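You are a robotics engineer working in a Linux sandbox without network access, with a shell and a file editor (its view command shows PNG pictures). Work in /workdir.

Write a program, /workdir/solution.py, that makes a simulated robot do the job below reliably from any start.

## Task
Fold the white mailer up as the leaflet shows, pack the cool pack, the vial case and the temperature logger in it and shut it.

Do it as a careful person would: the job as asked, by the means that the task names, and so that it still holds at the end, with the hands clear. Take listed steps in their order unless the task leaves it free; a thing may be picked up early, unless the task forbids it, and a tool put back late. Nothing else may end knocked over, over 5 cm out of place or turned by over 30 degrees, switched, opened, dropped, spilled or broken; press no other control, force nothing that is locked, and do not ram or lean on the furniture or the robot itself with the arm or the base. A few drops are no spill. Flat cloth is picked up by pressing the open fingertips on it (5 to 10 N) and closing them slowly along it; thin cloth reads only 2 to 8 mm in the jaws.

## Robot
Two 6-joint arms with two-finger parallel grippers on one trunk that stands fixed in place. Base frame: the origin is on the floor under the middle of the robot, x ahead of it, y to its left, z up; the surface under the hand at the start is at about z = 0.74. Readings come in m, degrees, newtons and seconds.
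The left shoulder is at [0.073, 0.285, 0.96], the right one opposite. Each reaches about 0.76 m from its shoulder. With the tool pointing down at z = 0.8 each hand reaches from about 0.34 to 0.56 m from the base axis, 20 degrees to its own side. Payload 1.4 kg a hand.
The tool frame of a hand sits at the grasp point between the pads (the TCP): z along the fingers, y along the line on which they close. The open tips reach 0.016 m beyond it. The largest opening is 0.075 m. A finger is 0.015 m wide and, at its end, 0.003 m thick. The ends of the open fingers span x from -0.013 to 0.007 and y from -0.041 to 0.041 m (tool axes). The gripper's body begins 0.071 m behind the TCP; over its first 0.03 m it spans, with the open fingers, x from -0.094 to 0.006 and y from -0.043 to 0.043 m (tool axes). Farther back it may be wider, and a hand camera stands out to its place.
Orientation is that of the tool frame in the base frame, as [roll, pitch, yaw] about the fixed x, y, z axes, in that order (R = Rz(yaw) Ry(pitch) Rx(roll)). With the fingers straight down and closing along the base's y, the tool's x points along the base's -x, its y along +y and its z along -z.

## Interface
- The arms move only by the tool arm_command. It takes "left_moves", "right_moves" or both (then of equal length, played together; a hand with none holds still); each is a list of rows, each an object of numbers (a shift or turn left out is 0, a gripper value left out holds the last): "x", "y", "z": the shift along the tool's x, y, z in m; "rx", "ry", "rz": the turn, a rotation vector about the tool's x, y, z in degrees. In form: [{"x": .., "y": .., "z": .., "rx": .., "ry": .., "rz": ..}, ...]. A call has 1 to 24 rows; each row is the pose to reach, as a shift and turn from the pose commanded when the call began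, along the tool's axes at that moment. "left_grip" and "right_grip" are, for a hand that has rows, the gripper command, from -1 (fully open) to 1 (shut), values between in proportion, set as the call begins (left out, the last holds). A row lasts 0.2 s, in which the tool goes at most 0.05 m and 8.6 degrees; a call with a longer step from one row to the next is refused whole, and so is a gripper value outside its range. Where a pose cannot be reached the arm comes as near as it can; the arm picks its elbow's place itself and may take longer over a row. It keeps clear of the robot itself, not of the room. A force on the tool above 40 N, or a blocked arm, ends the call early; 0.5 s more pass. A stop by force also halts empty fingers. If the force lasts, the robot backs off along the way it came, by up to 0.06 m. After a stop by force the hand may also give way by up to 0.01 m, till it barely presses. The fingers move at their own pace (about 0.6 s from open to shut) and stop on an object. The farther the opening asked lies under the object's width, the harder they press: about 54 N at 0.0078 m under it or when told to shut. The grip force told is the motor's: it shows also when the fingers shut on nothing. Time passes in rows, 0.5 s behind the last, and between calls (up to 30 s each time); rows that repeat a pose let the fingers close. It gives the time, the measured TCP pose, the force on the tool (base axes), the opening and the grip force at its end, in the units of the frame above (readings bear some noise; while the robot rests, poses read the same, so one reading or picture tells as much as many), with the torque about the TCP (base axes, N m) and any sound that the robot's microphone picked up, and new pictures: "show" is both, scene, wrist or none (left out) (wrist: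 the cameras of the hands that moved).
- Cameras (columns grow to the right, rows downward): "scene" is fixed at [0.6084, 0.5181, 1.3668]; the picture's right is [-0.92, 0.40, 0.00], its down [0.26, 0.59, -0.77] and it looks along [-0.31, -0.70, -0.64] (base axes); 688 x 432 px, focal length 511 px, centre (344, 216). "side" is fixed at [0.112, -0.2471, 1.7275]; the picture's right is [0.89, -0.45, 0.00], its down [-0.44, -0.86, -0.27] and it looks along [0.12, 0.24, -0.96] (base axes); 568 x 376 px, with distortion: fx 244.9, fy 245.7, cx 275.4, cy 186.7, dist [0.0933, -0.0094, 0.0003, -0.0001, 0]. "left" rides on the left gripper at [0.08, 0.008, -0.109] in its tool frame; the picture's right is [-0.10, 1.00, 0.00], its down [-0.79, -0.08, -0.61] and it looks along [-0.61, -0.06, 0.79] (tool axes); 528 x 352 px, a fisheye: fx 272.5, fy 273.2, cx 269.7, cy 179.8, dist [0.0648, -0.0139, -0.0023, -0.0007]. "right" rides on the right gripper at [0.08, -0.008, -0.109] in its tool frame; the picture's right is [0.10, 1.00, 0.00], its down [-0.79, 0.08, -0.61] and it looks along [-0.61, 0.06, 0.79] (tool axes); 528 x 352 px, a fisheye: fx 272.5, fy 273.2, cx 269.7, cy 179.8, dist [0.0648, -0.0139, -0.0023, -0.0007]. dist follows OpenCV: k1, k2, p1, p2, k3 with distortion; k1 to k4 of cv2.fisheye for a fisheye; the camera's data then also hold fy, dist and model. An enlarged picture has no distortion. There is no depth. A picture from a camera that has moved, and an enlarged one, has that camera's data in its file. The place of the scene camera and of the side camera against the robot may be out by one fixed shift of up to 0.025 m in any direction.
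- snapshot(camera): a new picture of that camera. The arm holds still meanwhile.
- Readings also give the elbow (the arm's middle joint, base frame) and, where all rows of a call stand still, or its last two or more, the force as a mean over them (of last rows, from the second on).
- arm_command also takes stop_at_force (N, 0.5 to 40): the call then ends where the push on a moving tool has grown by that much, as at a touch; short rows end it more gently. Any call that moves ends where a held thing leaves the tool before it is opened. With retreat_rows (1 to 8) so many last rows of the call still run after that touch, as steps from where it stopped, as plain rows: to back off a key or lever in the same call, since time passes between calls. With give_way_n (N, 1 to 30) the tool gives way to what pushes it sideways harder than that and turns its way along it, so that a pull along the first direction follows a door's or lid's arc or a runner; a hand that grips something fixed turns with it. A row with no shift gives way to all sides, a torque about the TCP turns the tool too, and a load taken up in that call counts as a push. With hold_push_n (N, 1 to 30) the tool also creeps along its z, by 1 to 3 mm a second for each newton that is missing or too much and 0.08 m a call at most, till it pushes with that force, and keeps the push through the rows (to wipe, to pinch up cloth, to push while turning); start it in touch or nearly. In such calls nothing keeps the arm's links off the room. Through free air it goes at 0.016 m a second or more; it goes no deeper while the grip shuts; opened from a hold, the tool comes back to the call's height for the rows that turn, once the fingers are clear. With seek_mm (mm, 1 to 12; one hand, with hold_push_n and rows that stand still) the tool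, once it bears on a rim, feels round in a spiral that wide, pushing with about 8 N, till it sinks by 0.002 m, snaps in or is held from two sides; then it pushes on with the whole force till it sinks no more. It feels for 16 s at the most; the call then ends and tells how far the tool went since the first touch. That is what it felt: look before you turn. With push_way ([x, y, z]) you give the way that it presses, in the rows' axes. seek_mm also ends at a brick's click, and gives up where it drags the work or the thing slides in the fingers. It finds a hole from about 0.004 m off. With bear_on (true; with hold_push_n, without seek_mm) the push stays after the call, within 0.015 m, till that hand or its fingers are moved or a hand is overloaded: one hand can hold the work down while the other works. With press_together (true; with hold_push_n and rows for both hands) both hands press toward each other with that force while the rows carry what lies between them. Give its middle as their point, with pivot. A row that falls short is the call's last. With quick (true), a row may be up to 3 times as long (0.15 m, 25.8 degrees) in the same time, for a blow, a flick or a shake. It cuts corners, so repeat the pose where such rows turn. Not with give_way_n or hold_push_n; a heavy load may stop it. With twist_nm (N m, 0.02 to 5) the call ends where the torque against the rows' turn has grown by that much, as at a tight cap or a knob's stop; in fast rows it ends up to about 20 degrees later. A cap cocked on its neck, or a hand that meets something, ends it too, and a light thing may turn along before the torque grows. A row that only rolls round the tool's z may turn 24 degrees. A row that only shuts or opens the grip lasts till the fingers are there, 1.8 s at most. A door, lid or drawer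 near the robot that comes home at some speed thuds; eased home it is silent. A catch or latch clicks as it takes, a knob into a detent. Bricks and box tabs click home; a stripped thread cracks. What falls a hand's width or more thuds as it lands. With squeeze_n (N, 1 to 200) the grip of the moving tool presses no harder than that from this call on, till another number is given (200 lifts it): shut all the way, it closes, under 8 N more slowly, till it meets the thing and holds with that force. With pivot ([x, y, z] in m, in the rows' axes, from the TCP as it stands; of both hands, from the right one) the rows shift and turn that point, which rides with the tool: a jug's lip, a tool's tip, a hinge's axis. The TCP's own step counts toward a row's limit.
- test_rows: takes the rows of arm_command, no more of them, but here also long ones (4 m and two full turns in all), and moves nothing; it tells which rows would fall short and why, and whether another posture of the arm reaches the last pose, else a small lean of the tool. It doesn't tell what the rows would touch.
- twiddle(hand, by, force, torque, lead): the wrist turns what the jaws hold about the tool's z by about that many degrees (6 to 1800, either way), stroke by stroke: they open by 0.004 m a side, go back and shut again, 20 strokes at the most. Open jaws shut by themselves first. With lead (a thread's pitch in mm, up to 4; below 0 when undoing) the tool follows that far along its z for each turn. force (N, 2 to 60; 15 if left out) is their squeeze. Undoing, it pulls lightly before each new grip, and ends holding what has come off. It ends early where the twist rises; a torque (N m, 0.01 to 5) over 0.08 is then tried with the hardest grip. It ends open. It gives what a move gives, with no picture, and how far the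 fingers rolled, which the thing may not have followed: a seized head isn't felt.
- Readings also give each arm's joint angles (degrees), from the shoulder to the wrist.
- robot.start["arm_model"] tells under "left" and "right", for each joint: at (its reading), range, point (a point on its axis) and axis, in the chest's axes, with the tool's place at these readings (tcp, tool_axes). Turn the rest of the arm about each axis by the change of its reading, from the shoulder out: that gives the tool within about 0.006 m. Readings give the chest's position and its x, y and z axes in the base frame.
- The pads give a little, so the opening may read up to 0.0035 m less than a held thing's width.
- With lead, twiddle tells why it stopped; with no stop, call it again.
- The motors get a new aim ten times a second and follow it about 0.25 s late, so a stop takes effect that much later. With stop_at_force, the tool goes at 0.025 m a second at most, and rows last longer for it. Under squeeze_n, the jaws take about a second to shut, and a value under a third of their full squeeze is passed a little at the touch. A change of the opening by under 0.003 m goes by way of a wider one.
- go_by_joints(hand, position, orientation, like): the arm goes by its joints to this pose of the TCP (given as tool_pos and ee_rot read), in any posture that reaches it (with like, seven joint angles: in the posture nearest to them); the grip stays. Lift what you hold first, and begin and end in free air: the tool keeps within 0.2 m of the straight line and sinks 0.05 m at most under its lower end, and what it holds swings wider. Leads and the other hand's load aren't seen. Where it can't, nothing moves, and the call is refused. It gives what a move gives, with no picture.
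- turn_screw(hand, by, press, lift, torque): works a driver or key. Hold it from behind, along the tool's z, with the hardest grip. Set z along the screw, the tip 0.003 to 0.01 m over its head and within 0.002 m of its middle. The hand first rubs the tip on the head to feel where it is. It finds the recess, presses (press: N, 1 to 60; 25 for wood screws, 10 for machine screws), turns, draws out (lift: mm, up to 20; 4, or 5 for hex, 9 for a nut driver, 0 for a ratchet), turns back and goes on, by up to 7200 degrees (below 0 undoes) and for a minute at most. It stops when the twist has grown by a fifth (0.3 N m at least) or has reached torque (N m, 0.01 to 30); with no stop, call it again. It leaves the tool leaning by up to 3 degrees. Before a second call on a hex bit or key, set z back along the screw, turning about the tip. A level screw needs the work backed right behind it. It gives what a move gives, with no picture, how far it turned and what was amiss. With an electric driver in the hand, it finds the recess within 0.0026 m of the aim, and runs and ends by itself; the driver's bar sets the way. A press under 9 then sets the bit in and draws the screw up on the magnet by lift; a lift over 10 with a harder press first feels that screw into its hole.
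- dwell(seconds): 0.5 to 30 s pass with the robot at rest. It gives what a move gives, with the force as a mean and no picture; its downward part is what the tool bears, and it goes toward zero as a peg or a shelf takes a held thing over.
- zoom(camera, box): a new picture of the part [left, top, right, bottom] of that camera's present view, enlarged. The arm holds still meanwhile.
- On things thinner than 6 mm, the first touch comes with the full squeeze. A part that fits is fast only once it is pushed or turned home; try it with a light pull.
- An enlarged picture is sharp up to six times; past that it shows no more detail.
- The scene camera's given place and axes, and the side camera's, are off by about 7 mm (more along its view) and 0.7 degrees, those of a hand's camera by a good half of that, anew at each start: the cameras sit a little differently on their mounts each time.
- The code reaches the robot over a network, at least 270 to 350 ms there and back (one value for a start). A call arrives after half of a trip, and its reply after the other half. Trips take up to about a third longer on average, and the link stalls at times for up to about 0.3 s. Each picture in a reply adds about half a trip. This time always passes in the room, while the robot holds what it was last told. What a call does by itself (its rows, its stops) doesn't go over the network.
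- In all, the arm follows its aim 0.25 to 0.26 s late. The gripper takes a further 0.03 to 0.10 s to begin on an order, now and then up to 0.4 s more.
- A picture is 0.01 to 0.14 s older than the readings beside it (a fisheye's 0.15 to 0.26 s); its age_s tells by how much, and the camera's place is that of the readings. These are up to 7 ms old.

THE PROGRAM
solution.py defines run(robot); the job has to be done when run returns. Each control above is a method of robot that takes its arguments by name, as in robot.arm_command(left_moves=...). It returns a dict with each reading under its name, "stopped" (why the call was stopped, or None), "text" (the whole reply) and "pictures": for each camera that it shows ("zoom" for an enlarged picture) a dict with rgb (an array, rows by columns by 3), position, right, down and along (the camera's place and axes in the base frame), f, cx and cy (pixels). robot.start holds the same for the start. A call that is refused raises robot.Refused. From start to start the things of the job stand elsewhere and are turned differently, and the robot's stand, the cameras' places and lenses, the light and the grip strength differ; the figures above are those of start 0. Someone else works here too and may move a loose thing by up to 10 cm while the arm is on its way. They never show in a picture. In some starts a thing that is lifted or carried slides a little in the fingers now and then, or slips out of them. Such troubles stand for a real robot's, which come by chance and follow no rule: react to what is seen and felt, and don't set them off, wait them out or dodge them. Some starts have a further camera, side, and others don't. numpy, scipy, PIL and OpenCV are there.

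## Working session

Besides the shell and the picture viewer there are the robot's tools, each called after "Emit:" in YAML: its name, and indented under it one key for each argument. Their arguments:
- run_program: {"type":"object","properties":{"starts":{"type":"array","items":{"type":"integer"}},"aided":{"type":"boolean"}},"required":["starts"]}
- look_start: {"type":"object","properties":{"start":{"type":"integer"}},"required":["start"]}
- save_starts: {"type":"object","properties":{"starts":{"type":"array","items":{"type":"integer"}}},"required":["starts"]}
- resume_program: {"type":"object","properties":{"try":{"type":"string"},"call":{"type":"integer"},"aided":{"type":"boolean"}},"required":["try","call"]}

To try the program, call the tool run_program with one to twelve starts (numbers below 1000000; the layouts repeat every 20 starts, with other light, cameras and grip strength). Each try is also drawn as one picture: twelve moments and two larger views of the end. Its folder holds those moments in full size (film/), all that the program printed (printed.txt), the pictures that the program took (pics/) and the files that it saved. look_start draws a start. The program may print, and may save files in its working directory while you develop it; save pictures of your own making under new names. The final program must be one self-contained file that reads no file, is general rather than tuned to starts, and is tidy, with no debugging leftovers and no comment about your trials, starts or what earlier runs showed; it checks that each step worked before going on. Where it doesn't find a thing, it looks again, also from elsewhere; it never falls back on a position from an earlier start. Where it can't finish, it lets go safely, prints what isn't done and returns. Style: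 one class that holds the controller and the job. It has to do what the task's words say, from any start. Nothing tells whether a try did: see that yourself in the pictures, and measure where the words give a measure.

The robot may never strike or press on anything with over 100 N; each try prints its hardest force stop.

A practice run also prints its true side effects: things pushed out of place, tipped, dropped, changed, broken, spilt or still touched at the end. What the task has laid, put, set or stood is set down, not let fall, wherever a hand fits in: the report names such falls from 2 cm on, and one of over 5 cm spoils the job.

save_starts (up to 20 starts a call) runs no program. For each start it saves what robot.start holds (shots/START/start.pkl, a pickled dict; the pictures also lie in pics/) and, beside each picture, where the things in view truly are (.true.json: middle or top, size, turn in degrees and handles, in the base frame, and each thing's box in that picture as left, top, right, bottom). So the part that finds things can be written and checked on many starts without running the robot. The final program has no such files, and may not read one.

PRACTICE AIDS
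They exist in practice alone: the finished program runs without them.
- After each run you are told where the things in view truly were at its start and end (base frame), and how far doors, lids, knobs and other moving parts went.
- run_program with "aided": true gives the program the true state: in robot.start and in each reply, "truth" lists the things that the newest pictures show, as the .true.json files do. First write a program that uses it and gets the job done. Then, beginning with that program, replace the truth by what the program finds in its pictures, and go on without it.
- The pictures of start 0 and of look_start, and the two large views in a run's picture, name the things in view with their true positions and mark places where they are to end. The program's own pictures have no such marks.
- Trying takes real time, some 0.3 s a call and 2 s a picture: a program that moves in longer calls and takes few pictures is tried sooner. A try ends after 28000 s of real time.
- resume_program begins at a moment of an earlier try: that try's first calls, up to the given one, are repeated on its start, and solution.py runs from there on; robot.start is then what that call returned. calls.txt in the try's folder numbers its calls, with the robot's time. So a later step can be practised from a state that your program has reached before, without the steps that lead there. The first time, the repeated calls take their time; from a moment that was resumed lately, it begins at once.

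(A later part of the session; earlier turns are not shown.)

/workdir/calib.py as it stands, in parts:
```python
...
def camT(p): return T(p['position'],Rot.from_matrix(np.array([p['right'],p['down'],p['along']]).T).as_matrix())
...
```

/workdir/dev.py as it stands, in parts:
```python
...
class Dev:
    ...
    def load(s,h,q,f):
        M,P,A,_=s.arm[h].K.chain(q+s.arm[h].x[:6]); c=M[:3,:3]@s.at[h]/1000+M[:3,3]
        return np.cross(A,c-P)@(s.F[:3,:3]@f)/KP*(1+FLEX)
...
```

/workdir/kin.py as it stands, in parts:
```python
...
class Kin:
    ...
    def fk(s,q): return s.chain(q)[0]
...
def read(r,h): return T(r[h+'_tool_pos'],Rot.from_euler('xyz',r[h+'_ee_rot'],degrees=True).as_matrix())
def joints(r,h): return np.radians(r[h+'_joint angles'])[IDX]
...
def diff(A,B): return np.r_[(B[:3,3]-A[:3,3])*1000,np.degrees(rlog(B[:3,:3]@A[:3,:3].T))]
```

View /workdir/v/top.jpg

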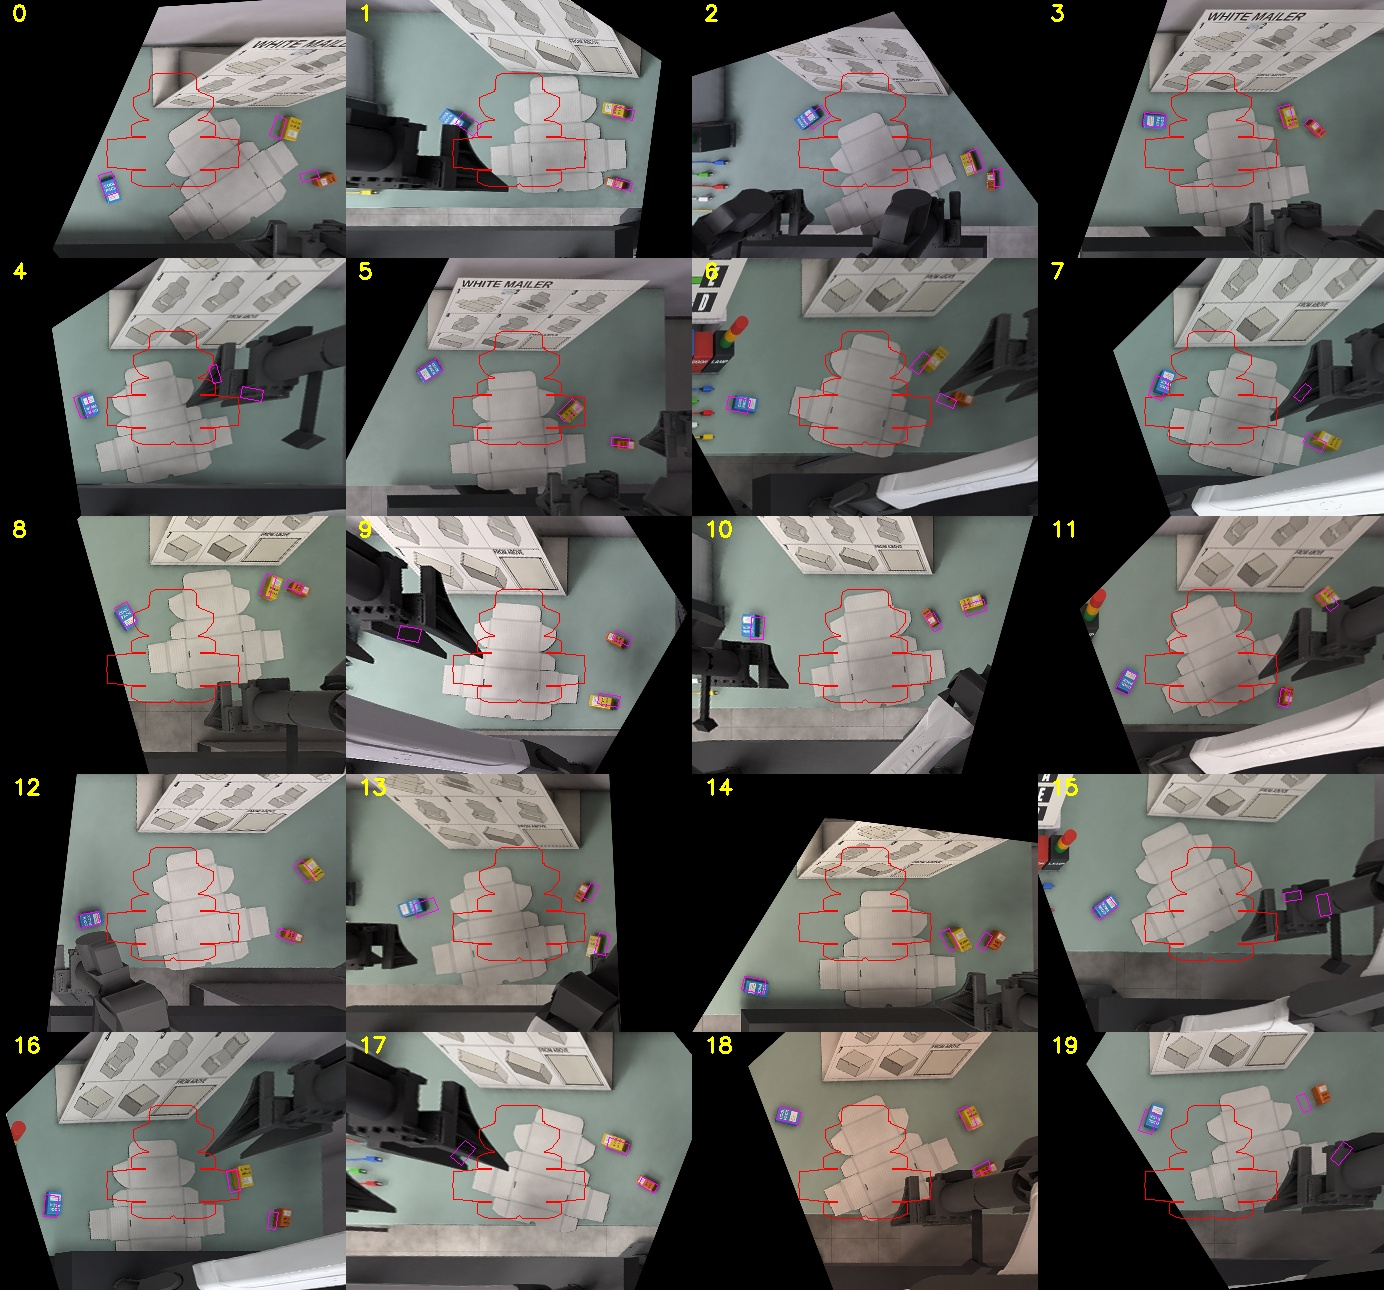

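```bash
cd /workdir; python3 -c "
import pickle,cv2,numpy as np
I=[]
for i in (0,8,15):
    s=pickle.load(open(f'shots/{i}/start.pkl','rb'))
    I.append(np.hstack([s['pictures'][h]['rgb'][:,:,::-1] for h in ('left','right')]))
    print(i,s['left_tool_pos'],s['right_tool_pos'],s['chest position'],s['chest axes'],s['left_ee_rot'],s['right_ee_rot'])
cv2.imwrite('v/a.jpg',np.vstack(I))
for i in range(20):
    s=pickle.load(open(f'shots/{i}/start.pkl','rb'))
    print(i,s['left_tool_pos'],s['right_tool_pos'],s['chest position'],s['left_ee_rot'],s['right_ee_rot'],list(s['pictures']))
"; ls runs/*/pics | head -30; ls runs
```

```text
0 [0.2739, -0.0082, 0.9524] [0.323, -0.4134, 0.9752] [0.0001, -0.0001, 0.96] [[1.0, -0.0004, 0.0], [0.0004, 1.0, 0.0], [0.0, 0.0, 1.0]] [-179.8, 0.3, 179.8] [-179.9, -0.2, 179.8]
8 [0.2728, 0.0224, 0.9521] [0.3745, -0.2919, 0.9512] [0.0, 0.0, 0.96] [[1.0, -0.0004, 0.0], [0.0004, 1.0, 0.0], [0.0, 0.0, 1.0]] [-179.9, 0.3, 179.7] [179.7, 0.1, 179.9]
15 [0.3136, 0.1123, 0.9957] [0.318, -0.5392, 0.9514] [0.0001, 0.0, 0.9601] [[1.0, -0.0004, 0.0], [0.0004, 1.0, 0.0], [0.0, 0.0, 1.0]] [-179.6, 0.0, 179.8] [-179.2, 0.0, 179.8]
0 [0.2739, -0.0082, 0.9524] [0.323, -0.4134, 0.9752] [0.0001, -0.0001, 0.96] [-179.8, 0.3, 179.8] [-179.9, -0.2, 179.8] ['scene', 'right', 'left', 'side']
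1 [0.2735, -0.0134, 0.9526] [0.2694, -0.2881, 0.9889] [-0.0002, -0.0001, 0.9601] [-179.8, 0.4, 179.8] [179.7, 0.2, 180.0] ['scene', 'right', 'left', 'side']
2 [0.2744, 0.0005, 0.9539] [0.3104, -0.3691, 1.0155] [0.0002, 0.0, 0.9598] [-179.4, 0.7, 179.7] [179.8, 0.0, -179.6] ['scene', 'right', 'left', 'side']
3 [0.2691, 0.0452, 0.952] [0.2983, -0.2578, 0.9893] [0.0001, -0.0001, 0.9602] [-179.5, 0.0, 179.8] [179.8, 0.1, 180.0] ['scene', 'right', 'left', 'side']
4 [0.3606, 0.1588, 0.9512] [0.3324, -0.5176, 0.9515] [0.0, 0.0, 0.9602] [-180.0, -0.2, 179.9] [-179.3, 0.0, 179.8] ['scene', 'right', 'left', 'side']
5 [0.2607, 0.0784, 1.0127] [0.3673, -0.2134, 0.9511] [-0.0, -0.0, 0.96] [-179.6, -0.1, 179.8] [179.8, 0.1, -180.0] ['scene', 'right', 'left', 'side']
6 [0.2939, 0.1584, 1.0201] [0.3186, -0.1008, 0.9515] [0.0001, 0.0001, 0.9601] [-179.8, 0.0, 180.0] [180.0, 0.3, -179.8] ['scene', 'right', 'left', 'side']
7 [0.2691, 0.0432, 0.9524] [0.2989, -0.2558, 1.0164] [0.0001, 0.0001, 0.96] [-179.5, 0.0, 179.8] [179.7, -0.3, -180.0] ['scene', 'right', 'left', 'side']
8 [0.2728, 0.0224, 0.9521] [0.3745, -0.2919, 0.9512] [0.0, 0.0, 0.96] [-179.9, 0.3, 179.7] [179.7, 0.1, 179.9] ['scene', 'right', 'left', 'side']
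9 [0.3094, 0.1231, 0.9511] [0.2978, -0.1507, 0.9797] [0.0002, -0.0, 0.96] [-179.9, -0.2, 179.7] [179.6, 0.1, 180.0] ['scene', 'right', 'left', 'side']
10 [0.3166, 0.1042, 0.9519] [0.2382, -0.4889, 0.9811] [0.0001, 0.0, 0.96] [-179.8, 0.0, 179.7] [-179.4, 0.3, 179.8] ['scene', 'right', 'left', 'side']
11 [0.2688, 0.0473, 0.9519] [0.3193, -0.2313, 0.9516] [-0.0, -0.0002, 0.96] [-179.5, 0.0, 179.9] [179.8, 0.0, 180.0] ['scene', 'right', 'left', 'side']
12 [0.301, 0.3951, 0.9504] [0.3118, -0.2413, 0.9733] [0.0001, 0.0001, 0.96] [179.4, 0.0, -179.8] [179.6, 0.1, 180.0] ['scene', 'right', 'left', 'side']
13 [0.3148, 0.1155, 0.9516] [0.2549, -0.4727, 0.9894] [-0.0001, 0.0001, 0.9602] [-180.0, 0.4, 179.9] [-179.1, 0.0, 179.9] ['scene', 'right', 'left', 'side']
14 [0.2733, 0.0216, 0.9777] [0.3231, -0.2269, 0.9518] [0.0, 0.0, 0.9601] [-179.8, 0.4, 179.7] [179.6, 0.3, -180.0] ['scene', 'right', 'left', 'side']
15 [0.3136, 0.1123, 0.9957] [0.318, -0.5392, 0.9514] [0.0001, 0.0, 0.9601] [-179.6, 0.0, 179.8] [-179.2, 0.0, 179.8] ['scene', 'right', 'left', 'side']
16 [0.3592, 0.1651, 0.9515] [0.3587, -0.1602, 0.9513] [0.0001, -0.0001, 0.96] [179.8, 0.2, 179.9] [179.8, -0.3, -179.8] ['scene', 'right', 'left', 'side']
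17 [0.268, 0.047, 0.9518] [0.3378, -0.2777, 1.01] [-0.0002, -0.0001, 0.9599] [-179.6, -0.1, 179.7] [-179.7, 0.2, 180.0] ['scene', 'right', 'left', 'side']
18 [0.2723, 0.0252, 0.9521] [0.3061, -0.2506, 0.9517] [0.0, 0.0, 0.9601] [-179.8, 0.3, 179.8] [179.6, 0.6, 179.9] ['scene', 'right', 'left', 'side']
19 [0.2696, 0.0422, 0.9859] [0.3127, -0.2889, 0.9516] [0.0001, -0.0, 0.96] [-179.6, 0.0, 179.8] [179.8, 0.3, 180.0] ['scene', 'right', 'left', 'side']
runs/002_start16/pics:
000_left.json
000_left.png
000_right.json
000_right.png
000_scene.json
000_scene.png
000_side.json
000_side.png
001_zoom.json
001_zoom.png
002_zoom.json
002_zoom.png
003_zoom.json
003_zoom.png
004_zoom.json
004_zoom.png
005_zoom.json
005_zoom.png
006_zoom.json
006_zoom.png
007_zoom.json
007_zoom.png
008_zoom.json
008_zoom.png
009_zoom.json
009_zoom.png
011_zoom.json
011_zoom.png
012_zoom.json
002_start16
003_start13
004_start9
005_start9
006_start9
007_start9
008_start9
009_start9
010_start9
011_start9
012_start9
013_start9
014_start9
015_start9
016_start9
017_start9
018_start9
019_start9
020_start9
021_start9
022_start9
023_start9
024_start9
025_start9
026_start9
027_start9
028_start9
029_start9
030_start9
031_start9
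032_start9
033_start9
034_start9
035_start9
036_start9
037_start9
038_start9
039_start9
040_start9
041_start9
042_start9
043_start9
044_start9
045_start9
046_start9
047_start9
048_start9
049_start9
```

View /workdir/v/a.jpg

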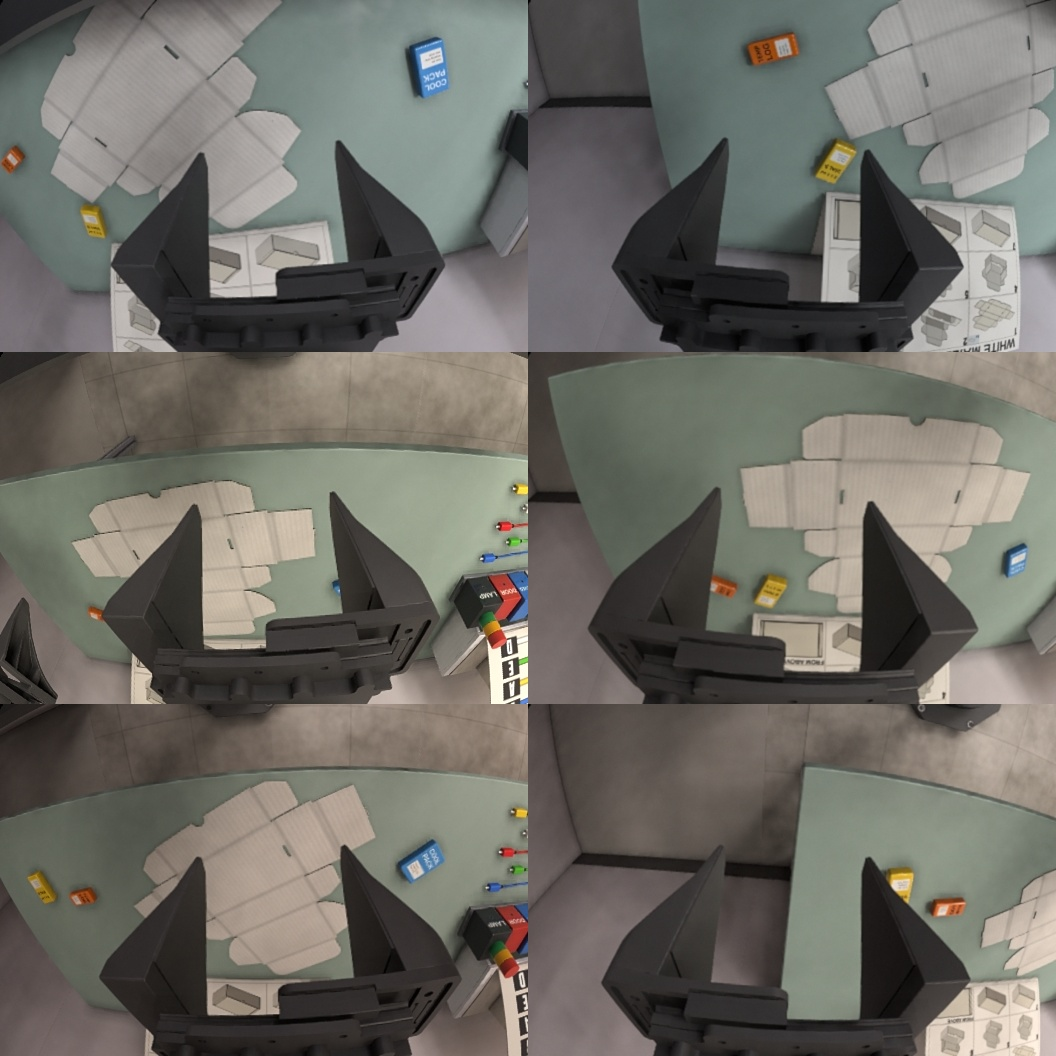

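```bash
cd /workdir; grep -h NOTE runs/*/log.txt | sed 's/[0-9.]\+/N/g' | sort | uniq -c | sort -rn | cut -c1-420; python3 -c "
import pickle,numpy as np
from kin import *
from calib import camT
np.set_printoptions(precision=2,suppress=True,linewidth=200)
for i in range(20):
    s=pickle.load(open(f'shots/{i}/start.pkl','rb'))
    o=[]
    for h in ('left','right'):
        p=s['pictures'][h]; M=np.linalg.inv(read(s,h))@camT(p); K=Kin(s['arm_model'][h])
        o+=[p['model'],p['f'],p['cx'],p['cy'],p['rgb'].shape,M[:3,3]*1000,diff(K.fk(joints(s,h)),read(s,h))]
    print(i,*o)
"; cat runs/036_start9/log.txt | cut -c1-200 | head -70
```

```text
     23   NOTE ['right hand out of reach, approached as far as the arm can: row N (row N: the arm would meet the other arm; short by N m and N degrees)']
      7   NOTE ["right hand out of reach, approached as far as the arm can: row N (row N: the arm would meet the robot's body; short by N m and N degrees)"]
      6   NOTE ['stops so far: N, the hardest at N N']
      5   NOTE ['stopped in row N (right hand): the held thing left the tool; the commanded pose is now the measured one']
      4   NOTE ['left hand out of reach, approached as far as the arm can: row N (row N: the arm would meet the other arm; short by N m and N degrees)']
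      4   NOTE ["right hand out of reach, approached as far as the arm can: row N (row N: the arm would meet the robot's body; short by N m and N degrees)", 'stopped in row N (right hand): the arm was blocked; the commanded pose is now the measured one']
      2   NOTE ['the left forearm leant on something, up to N N: ']
      2   NOTE ['stopped in row N (left hand): the force on the tool passed its limit at N N (the readings are from after the stop); the commanded pose is now the measured one']
      2   NOTE ['heard: click']
      1   NOTE ['stops so far: N, the hardest at N N', 'stopped in row N (right hand): the force on the tool passed its limit at N N (the readings are from after the stop); the commanded pose is now the measured one']
0 fisheye 272.5 269.7 179.8 (352, 528, 3) [  81.15    7.53 -109.85] [ 0.09 -0.46  0.39 -0.04 -0.03 -0.11] fisheye 272.5 269.7 179.8 (352, 528, 3) [  81.15   -7.97 -109.  ] [-0.39 -0.14  0.16 -0.04  0.07  0.  ]
1 fisheye 272.5 269.7 179.8 (352, 528, 3) [  80.37    8.33 -109.99] [ 0.28 -0.2   0.32 -0.1  -0.06  0.1 ] fisheye 272.5 269.7 179.8 (352, 528, 3) [  79.12   -6.93 -108.01] [-0.37 -0.43 -0.32 -0.02  0.09 -0.11]
2 fisheye 272.5 269.7 179.8 (352, 528, 3) [  80.42    8.42 -109.88] [ 0.04  0.14 -0.12  0.08  0.03 -0.  ] fisheye 272.5 269.7 179.8 (352, 528, 3) [  80.15   -6.56 -108.82] [ 0.1  -0.36  0.11 -0.02 -0.05  0.  ]
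3 fisheye 272.5 269.7 179.8 (352, 528, 3) [  80.03    7.16 -109.77] [ 0.1   0.17  0.16 -0.08 -0.    0.01] fisheye 272.5 269.7 179.8 (352, 528, 3) [  80.01   -8.42 -108.47] [-0.08 -0.05 -0.02 -0.01 -0.03  0.  ]
4 fisheye 272.5 269.7 179.8 (352, 528, 3) [  80.5     7.36 -109.72] [-0.19 -0.2   0.12  0.01 -0.02 -0.1 ] fisheye 272.5 269.7 179.8 (352, 528, 3) [  80.88   -8.02 -109.21] [-0.25 -0.3   0.01  0.02 -0.01 -0.09]
5 fisheye 272.5 269.7 179.8 (352, 528, 3) [  80.43    8.65 -109.82] [ 0.33 -0.19 -0.11  0.03 -0.02  0.1 ] fisheye 272.5 269.7 179.8 (352, 528, 3) [  79.91   -6.62 -109.06] [-0.09 -0.33  0.13 -0.02 -0.05  0.  ]
6 fisheye 272.5 269.7 179.8 (352, 528, 3) [  80.1     7.72 -109.83] [ 0.05 -0.35  0.15 -0.11 -0.05 -0.  ] fisheye 272.5 269.7 179.8 (352, 528, 3) [  80.86   -8.42 -109.12] [ 0.3  -0.41  0.18 -0.02 -0.09  0.01]
7 fisheye 272.5 269.7 179.8 (352, 528, 3) [  80.23    7.96 -109.87] [-0.29  0.3  -0.28  0.    0.07 -0.  ] fisheye 272.5 269.7 179.8 (352, 528, 3) [  80.47   -6.83 -109.02] [-0.4  -0.   -0.12  0.04  0.06  0.  ]
8 fisheye 272.5 269.7 179.8 (352, 528, 3) [  81.07    7.58 -109.84] [ 0.37  0.12 -0.19 -0.02  0.05 -0.  ] fisheye 272.5 269.7 179.8 (352, 528, 3) [  81.     -7.27 -108.88] [-0.24 -0.31  0.05 -0.01 -0.01 -0.1 ]
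9 fisheye 272.5 269.7 179.8 (352, 528, 3) [  81.03    8.09 -110.13] [-0.04 -0.03 -0.29  0.08  0.11 -0.1 ] fisheye 272.5 269.7 179.8 (352, 528, 3) [  80.61   -7.34 -108.89] [-0.19  0.3   0.2   0.05 -0.06 -0.  ]
10 fisheye 272.5 269.7 179.8 (352, 528, 3) [  80.15    8.2  -109.53] [-0.08 -0.01  0.17  0.02 -0.03 -0.1 ] fisheye 272.5 269.7 179.8 (352, 528, 3) [  79.91   -7.23 -109.25] [-0.13 -0.04  0.07  0.02 -0.03 -0.01]
11 fisheye 272.5 269.7 179.8 (352, 528, 3) [  80.22    8.5  -109.88] [-0.32 -0.29 -0.04 -0.08  0.    0.01] fisheye 272.5 269.7 179.8 (352, 528, 3) [  80.1    -7.32 -109.13] [ 0.04 -0.21  0.09  0.   -0.04 -0.1 ]
12 fisheye 272.5 269.7 179.8 (352, 528, 3) [  79.58    7.43 -109.93] [-0.01 -0.34 -0.34 -0.03  0.01 -0.  ] fisheye 272.5 269.7 179.8 (352, 528, 3) [  79.81   -8.74 -108.8 ] [-0.39  0.21  0.24  0.07  0.04  0.1 ]
13 fisheye 272.5 269.7 179.8 (352, 528, 3) [  80.75    8.16 -109.87] [ 0.37 -0.16 -0.05 -0.01 -0.05  0.01] fisheye 272.5 269.7 179.8 (352, 528, 3) [  81.09   -7.35 -109.  ] [-0.34 -0.14  0.07 -0.03  0.01 -0.1 ]
14 fisheye 272.5 269.7 179.8 (352, 528, 3) [  80.18    8.09 -109.79] [ 0.21 -0.02  0.23 -0.04  0.03 -0.  ] fisheye 272.5 269.7 179.8 (352, 528, 3) [  79.33   -7.54 -108.77] [ 0.27 -0.26  0.12  0.04 -0.07 -0.1 ]
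15 fisheye 272.5 269.7 179.8 (352, 528, 3) [  79.93    8.75 -109.96] [ 0.18 -0.16 -0.13 -0.04  0.01  0.  ] fisheye 272.5 269.7 179.8 (352, 528, 3) [  79.68   -6.9  -109.21] [-0.39  0.29 -0.51  0.13  0.05  0.  ]
16 fisheye 272.5 269.7 179.8 (352, 528, 3) [  80.03    8.44 -109.55] [ 0.27  0.13  0.31  0.05 -0.03  0.11] fisheye 272.5 269.7 179.8 (352, 528, 3) [  79.6    -7.44 -109.11] [-0.13 -0.18 -0.31 -0.01  0.    0.  ]
17 fisheye 272.5 269.7 179.8 (352, 528, 3) [  78.43    7.04 -107.32] [ 0.17 -0.14  0.17 -0.04  0.03  0.  ] fisheye 272.5 269.7 179.8 (352, 528, 3) [  80.62   -8.77 -108.94] [ 0.17 -0.48  0.04 -0.   -0.07 -0.  ]
18 fisheye 272.5 269.7 179.8 (352, 528, 3) [  80.26    8.33 -109.95] [-0.09 -0.47 -0.07 -0.05 -0.01  0.  ] fisheye 272.5 269.7 179.8 (352, 528, 3) [  80.55   -7.48 -108.6 ] [-0.26 -0.14 -0.28 -0.01  0.05  0.  ]
19 fisheye 272.5 269.7 179.8 (352, 528, 3) [  80.73    8.15 -109.76] [-0.05 -0.33  0.06  0.02  0.   -0.11] fisheye 272.5 269.7 179.8 (352, 528, 3) [  80.73   -7.22 -108.75] [-0.    0.18  0.3  -0.01 -0.01 -0.  ]
3 SEE a pos=[0, 0, 1, 0, 0]
12 Ri {'P': 22, 'N': 10, 'roll': 38} down [ -28.3 -160.2    2. ] w 68.9 60.1 f [-1.6  1.4 20.3] [-3.4 -3.1 22.5] mid 36.6 rest 15.8 | Ri=15.8 Rt=0.8 pos=[1, 3, 2, -1, 0]
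22 Li {'P': 22, 'N': 10, 'roll': 38} down [-26.8 160.4   3. ] w 69.4 53.3 f [-0.7 -0.1 21.7] [-2.4  3.6 20.4] mid 42.3 rest 16.5 | Li=16.5 Ri=15.8 Rt=0.8 pos=[1, -4, 2, 1, 0]
31 Rw {'P': 20, 'N': 9, 'roll': 22} down [168.8 -79.    3.9] w 67.4 64.6 f [ 0.6 -0.3 18.9] [ 1.4  1.  19.2] mid 31.8 rest 10.6 | Li=16.5 Ri=15.8 Rt=0.8 Rw=10.6 pos=[0, -2, 2, -1, 0]
34 hold | l [-24.8  60.4   7.7] e[0.2 0.3 3.8] f[-1.8  1.9 24.8] | Li=16.5 Rw=10.6 pos=[0, 0, 1, 0, 0]
39 15 | l [-25.1  60.1   7.9] e[-0.1  0.1  3.9] f[-2.6  1.4 25.6] r [161.1 -62.9  27.3] e[-3.5  2.6 -3. ] f[-2.6  0.7 -2. ] | B=14.4 Li=16.5 Rw=19.8 lid=6.2 pos=[0, 0, 1, 1, 0]
40 102 | l [-25.   60.1   7.9] e[0.  0.1 3.9] f[-1.6  1.6 25.8] r [ 28.3 -66.3 112.3] e[-2.7 -0.1 -2.8] f[ 4.4 -0.2  1.4] | B=99.5 Rw=13.1 lid=5.7 pos=[0, 0, 1, 0, 0]
41 out | l [-25.2  59.9   8. ] e[-0.2 -0.2  4.1] f[-1.2  1.8 25.8] r [ 135.9 -159.4   83.4] e[-0.5  0.6  1.4] f[-2.1  1.1 -0.2] | B=45.4 Li=16.5 Ri=15.8 Rt=0.7 Rw=13.1 pos=[0, 0, 1, 0, 0]
45 hold | l [-1.4 22.   6. ] e[-1.2  2.1  2. ] f[-0.3  0.3  6.4] | B=45.1 Li=16.5 lid=0.9 pos=[0, 0, 1, 0, 0]
46 drag | l [56.6 21.1  5.8] e[-3.3  1.3  1.8] f[-5.9  1.1  6.3] | B=40.2 Li=16.5 pos=[46, -2, 1, -1, 0]
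50 SEE dragged Li=16.5 Ri=15.8 Rt=0.7 pos=[0, 0, 1, 0, 0]
58 F {'P': 22, 'N': 11, 'roll': 22} down [-54.  -31.2   2.3] w 69.9 68.1 f [ 1.  -1.  19.9] [-3.6 -1.3 21.2] mid 28.0 rest 8.3 | B=40.2 F=8.3 Li=16.5 Ri=15.8 Rt=0.7 pos=[-1, 0, 1, 0, 0]
61 hold | l [13.5 46.9  3.3] e[-3.1  2.2 -0.7] f[-0.4 -0.7 28.1] | B=40.2 F=8.4 Li=16.5 pos=[0, 0, 1, 0, 0]
64 F to 28 F 4.5 -> a 25.1 r 59.5 side 2.7 [-4.9 -0.6 -3.1] F 23.6 [0, 0, 1, 0, 0]
65 F to 45 F 4.9 -> a 40.8 r 58.5 side 2.4 [-5.3  0.3 -2.1] F 40.5 [0, 0, 1, 0, 0]
66 F to 61 F 5.4 -> a 67.5 r 56.5 side 2.9 [-4.5 -0.2 -0.7] F 66.7 [0, 0, 1, 0, 0]
67 F to 87 F 4.6 -> a 90.9 r 55.1 side 2.7 [-3.  -0.6 -0.9] F 89.9 [0, 0, 1, 0, 0]
68 F to 111 F 4.1 -> a 111.3 r 54.5 side 3.1 [-4.5 -1.7  0.2] F 110.4 [0, 0, 1, 0, 0]
69 F to 131 F 4.0 -> a 130.3 r 53.9 side 2.0 [-3.4 -0.5  2.4] F 130.2 [0, 0, 1, 0, 0]
70 F to 150 F 4.5 -> a 141.0 r 53.1 side 2.2 [-5.6 -1.3  7.3] F 140.5 [0, 0, 1, 0, 0]
71 F to 155 F 9.6 -> a 146.1 r 53.1 side 1.8 [-5.7 -1.2 11.6] F 146.0 [0, 0, 1, 0, 0]
72 F to 155 F 18.5 -> a 155.1 r 53.9 side 1.1 [-4.4  1.5 13.1] F 154.3 [0, 0, 1, 0, 0]
73 off | | B=40.2 F=86.9 Lfe=-32.2 Li=16.5 Rfe=-32.2 pos=[0, 0, 1, 0, 0]
78 SEE front Lfe=-32.2 Li=16.5 Rfe=-32.2 Ri=15.8 Rt=0.6 Rw=12.8 pos=[0, 0, 1, 0, 0]
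calls 78
80 hold | l [ -4.  147.5   8.5] e[ 0.9 -0.6  4.4] f[-2.2 -0.8 21.9] | B=40.2 F=86.9 Lfe=-32.2 Li=16.5 Lt=0.9 Rfe=-32.2 Ri=15.8 Rt=0.6 pos=[0, 0, 2, 0, 0]
83 B to 52 F 2.0 -> a 54.6 r 106.5 side -2.6 [ 4.9 -4.  -0.4] B 54.4 [0, 1, 12, 0, 6]
84 B to 75 F 1.3 -> a 75.5 r 88.6 side -0.2 [ 0.5  0.3 -1. ] B 75.3 [0, 1, 6, 0, 3]
85 B to 96 F 1.0 -> a 89.2 r 77.7 side -1.8 [ 4.  -0.7  0.3] B 87.6 [-1, 1, 2, 0, 0]
86 B to 109 F 2.2 -> a 94.4 r 72.1 side -0.3 [ 4.7 -2.2  2.5] B 92.4 [-2, 0, 2, 0, 0]
87 B to 114 F 4.5 -> a 107.6 r 61.3 side 1.1 [ 4.1 -0.8  1.6] B 104.3 [-2, 0, 2, 0, 0]
88 B to 128 F 5.2 -> a 140.3 r 58.5 side -0.5 [ 1.5 -0.8  3. ] B 136.1 [-3, 0, 2, 0, 0]
89 B to 160 F 3.7 -> a 143.1 r 57.5 side 13.7 [ 0.4 -1.2  6.9] B 140.0 [-3, 0, 1, 0, 0]
90 B to 160 F 10.4 -> a 146.8 r 57.7 side 13.6 [ 2.3  1.3 11.7] B 143.6 [-3, 0, 1, 0, 0]
91 B to 160 F 16.0 -> a 151.9 r 57.9 side 13.5 [ 2.9  1.5 16. ] B 147.2 [-3, 0, 1, 0, 0]
92 B to 160 F 19.7 -> a 155.6 r 58.0 side 14.0 [ 6.4  2.1 17.8] B 150.0 [-3, 0, 1, 0, 0]
93 B to 160 F 21.9 -> a 157.3 r 57.7 side 14.7 [ 6.4  2.4 19.5] B 152.4 [-3, 0, 1, 0, 0]
94 B to 160 F 23.3 -> a 162.1 r 58.1 side 8.6 [ 7.5  0.4 20.7] B 156.6 [-3, 0, 1, -1, 0]
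96 off | | B=100.0 F=78.3 Lbe=-31.5 Lfe=-32.1 Li=16.5 Lt=1.1 Lw=-6.3 Ri=15.8 Rt=0.6 Rw=8.9 pos=[-3, 0, 2, 0, 0]
101 SEE back Lbe=-31.5 Lfe=-32.1 Li=16.5 Lt=1.0 Lw=-6.0 Rfe=-32.1 Ri=15.8 Rt=0.6 Rw=8.9 pos=[0, 0, 1, 0, 0]
calls 101
  NOTE ['the left forearm leant on something, up to 8 N: ']
104 hold | l [20.5 46.4  6.5] e[2.5 1.1 2.5] f[ 0.4  0.6 18.5] | B=88.5 F=78.3 Lbe=-31.5 Lfe=-32.1 Li=16.5 Lt=1.0 Lw=-6.0 Rbe=-31.5 pos=[0, 0, 1, 0, 0]
106 Rbe to 10 F 1.2 -> a 17.2 r 34.0 side -2.7 [ 3.9 -0.4 -2.6] Rbe 21.3 [0, 0, 1, 0, 0]
107 Rbe to 52 F 0.6 -> a 49.8 r 35.7 side -1.6 [ 1.6 -0.8 -0.8] Rbe 48.7 [0, 0, 1, 0, 0]
108 Rbe to 85 F 0.9 -> a 85.2 r 34.6 side -0.8 [ 1.7 -1.8  0.4] Rbe 83.0 [0, 0, 1, 0, 0]
109 Rbe to 102 F 0.8 -> a 101.8 r 34.5 side -0.8 [ 0.5 -1.1 -0.9] Rbe 98.6 [0, 0, 1, 0, 0]
112 Rbe to 75 F 1.0 -> a 87.2 r 31.7 side 1.3 [ 1.8  0.1 -1.2] Rbe 77.1 [0, 0, 1, 0, 0]
113 Rbe to 122 F 0.0 -> a 116.0 r 36.5 side -1.3 [ 0.4 -0.2 -1.4] Rbe 111.6 [0, 0, 1, 0, 0]
114 Rbe to 151 F 0.4 -> a 146.1 r 33.5 side -0.8 [-1.2 -1.2  0.8] Rbe 142.3 [0, 0, 1, 0, 0]
115 Rbe to 168 F 0.7 -> a 164.2 r 33.7 side -0.1 [-1.3 -2.4  0.6] Rbe 158.0 [0, 0, 1, 0, 0]
116 Rbe to 168 F 1.2 -> a 167.6 r 33.9 side 0.1 [-1.3 -1.   0.4] Rbe 160.6 [0, 0, 1, 0, 0]
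120 Rfe to -5 F 1.2 -> a 2.3 r 35.1 side -3.1 [-1.1  0.5 -0.5] Rfe 5.1 [0, 0, 1, 0, 0]
121 Rfe to 37 F 0.8 -> a 31.8 r 36.2 side 0.8 [-2.2  0.5  0.4] Rfe 34.0 [0, 0, 1, 0, 0]
122 Rfe to 67 F 1.1 -> a 67.2 r 36.2 side -0.0 [ 0.3  0.2 -1.4] Rfe 67.6 [0, 0, 1, 0, 0]
123 Rfe to 102 F 1.1 -> a 102.9 r 35.7 side -0.5 [ 0.7 -1.3  0.7] Rfe 95.6 [0, 0, 1, 0, 0]
124 Rfe to 138 F 1.0 -> a 141.8 r 32.5 side 0.5 [-0.6 -1.5  0.3] Rfe 130.3 [0, 0, 1, 0, 0]
125 Rfe to 164 F 0.7 -> a 166.9 r 35.8 side 2.5 [ 0.7 -0.8 -0.4] Rfe 155.1 [0, 0, 1, 0, 0]
128 done | | B=78.2 F=82.6 Lbe=-31.5 Lfe=-32.1 Li=16.4 Lt=1.0 Lw=-6.1 Rbe=87.5 Rfe=80.5 pos=[0, 0, 1, 0, 0]
132 SEE earsR Lfe=-32.1 Li=16.4 Lt=1.0 Lw=-6.1 Rbe=87.5 Rfe=80.5 Ri=15.8 Rt=0.6 Rw=11.6 pos=[0, 0, 1, 0, 0]
calls 132
135 hold | r [ 17.2 -44.3   6.2] e[-0.8  0.8  2.2] f[-0.8  0.3 18.1] | B=78.2 F=82.6 Lbe=-31.5 Rbe=87.5 Rfe=80.5 Ri=15.8 Rt=0.6 Rw=11.6 pos=[0, 0, 1, 0, 0]
LIMIT left [ -6.7  70.2  40.7  88.7  38.  -20.8] 1.2324263753842885e-07
LIMIT left [ -0.9  85.4  28.9  88.3  37.  -13.8] 0.04252029821941636
LIMIT left [  0.9  92.   28.9  92.   36.8 -11.6] 0.1038282681710741
LIMIT left [ 3.5 88.6 28.9 82.3 36.3 -7.2] 0.05646349970738832
LIMIT left [ 6.2 86.  28.9 74.5 36.  -2.8] 0.018705188700342965
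```

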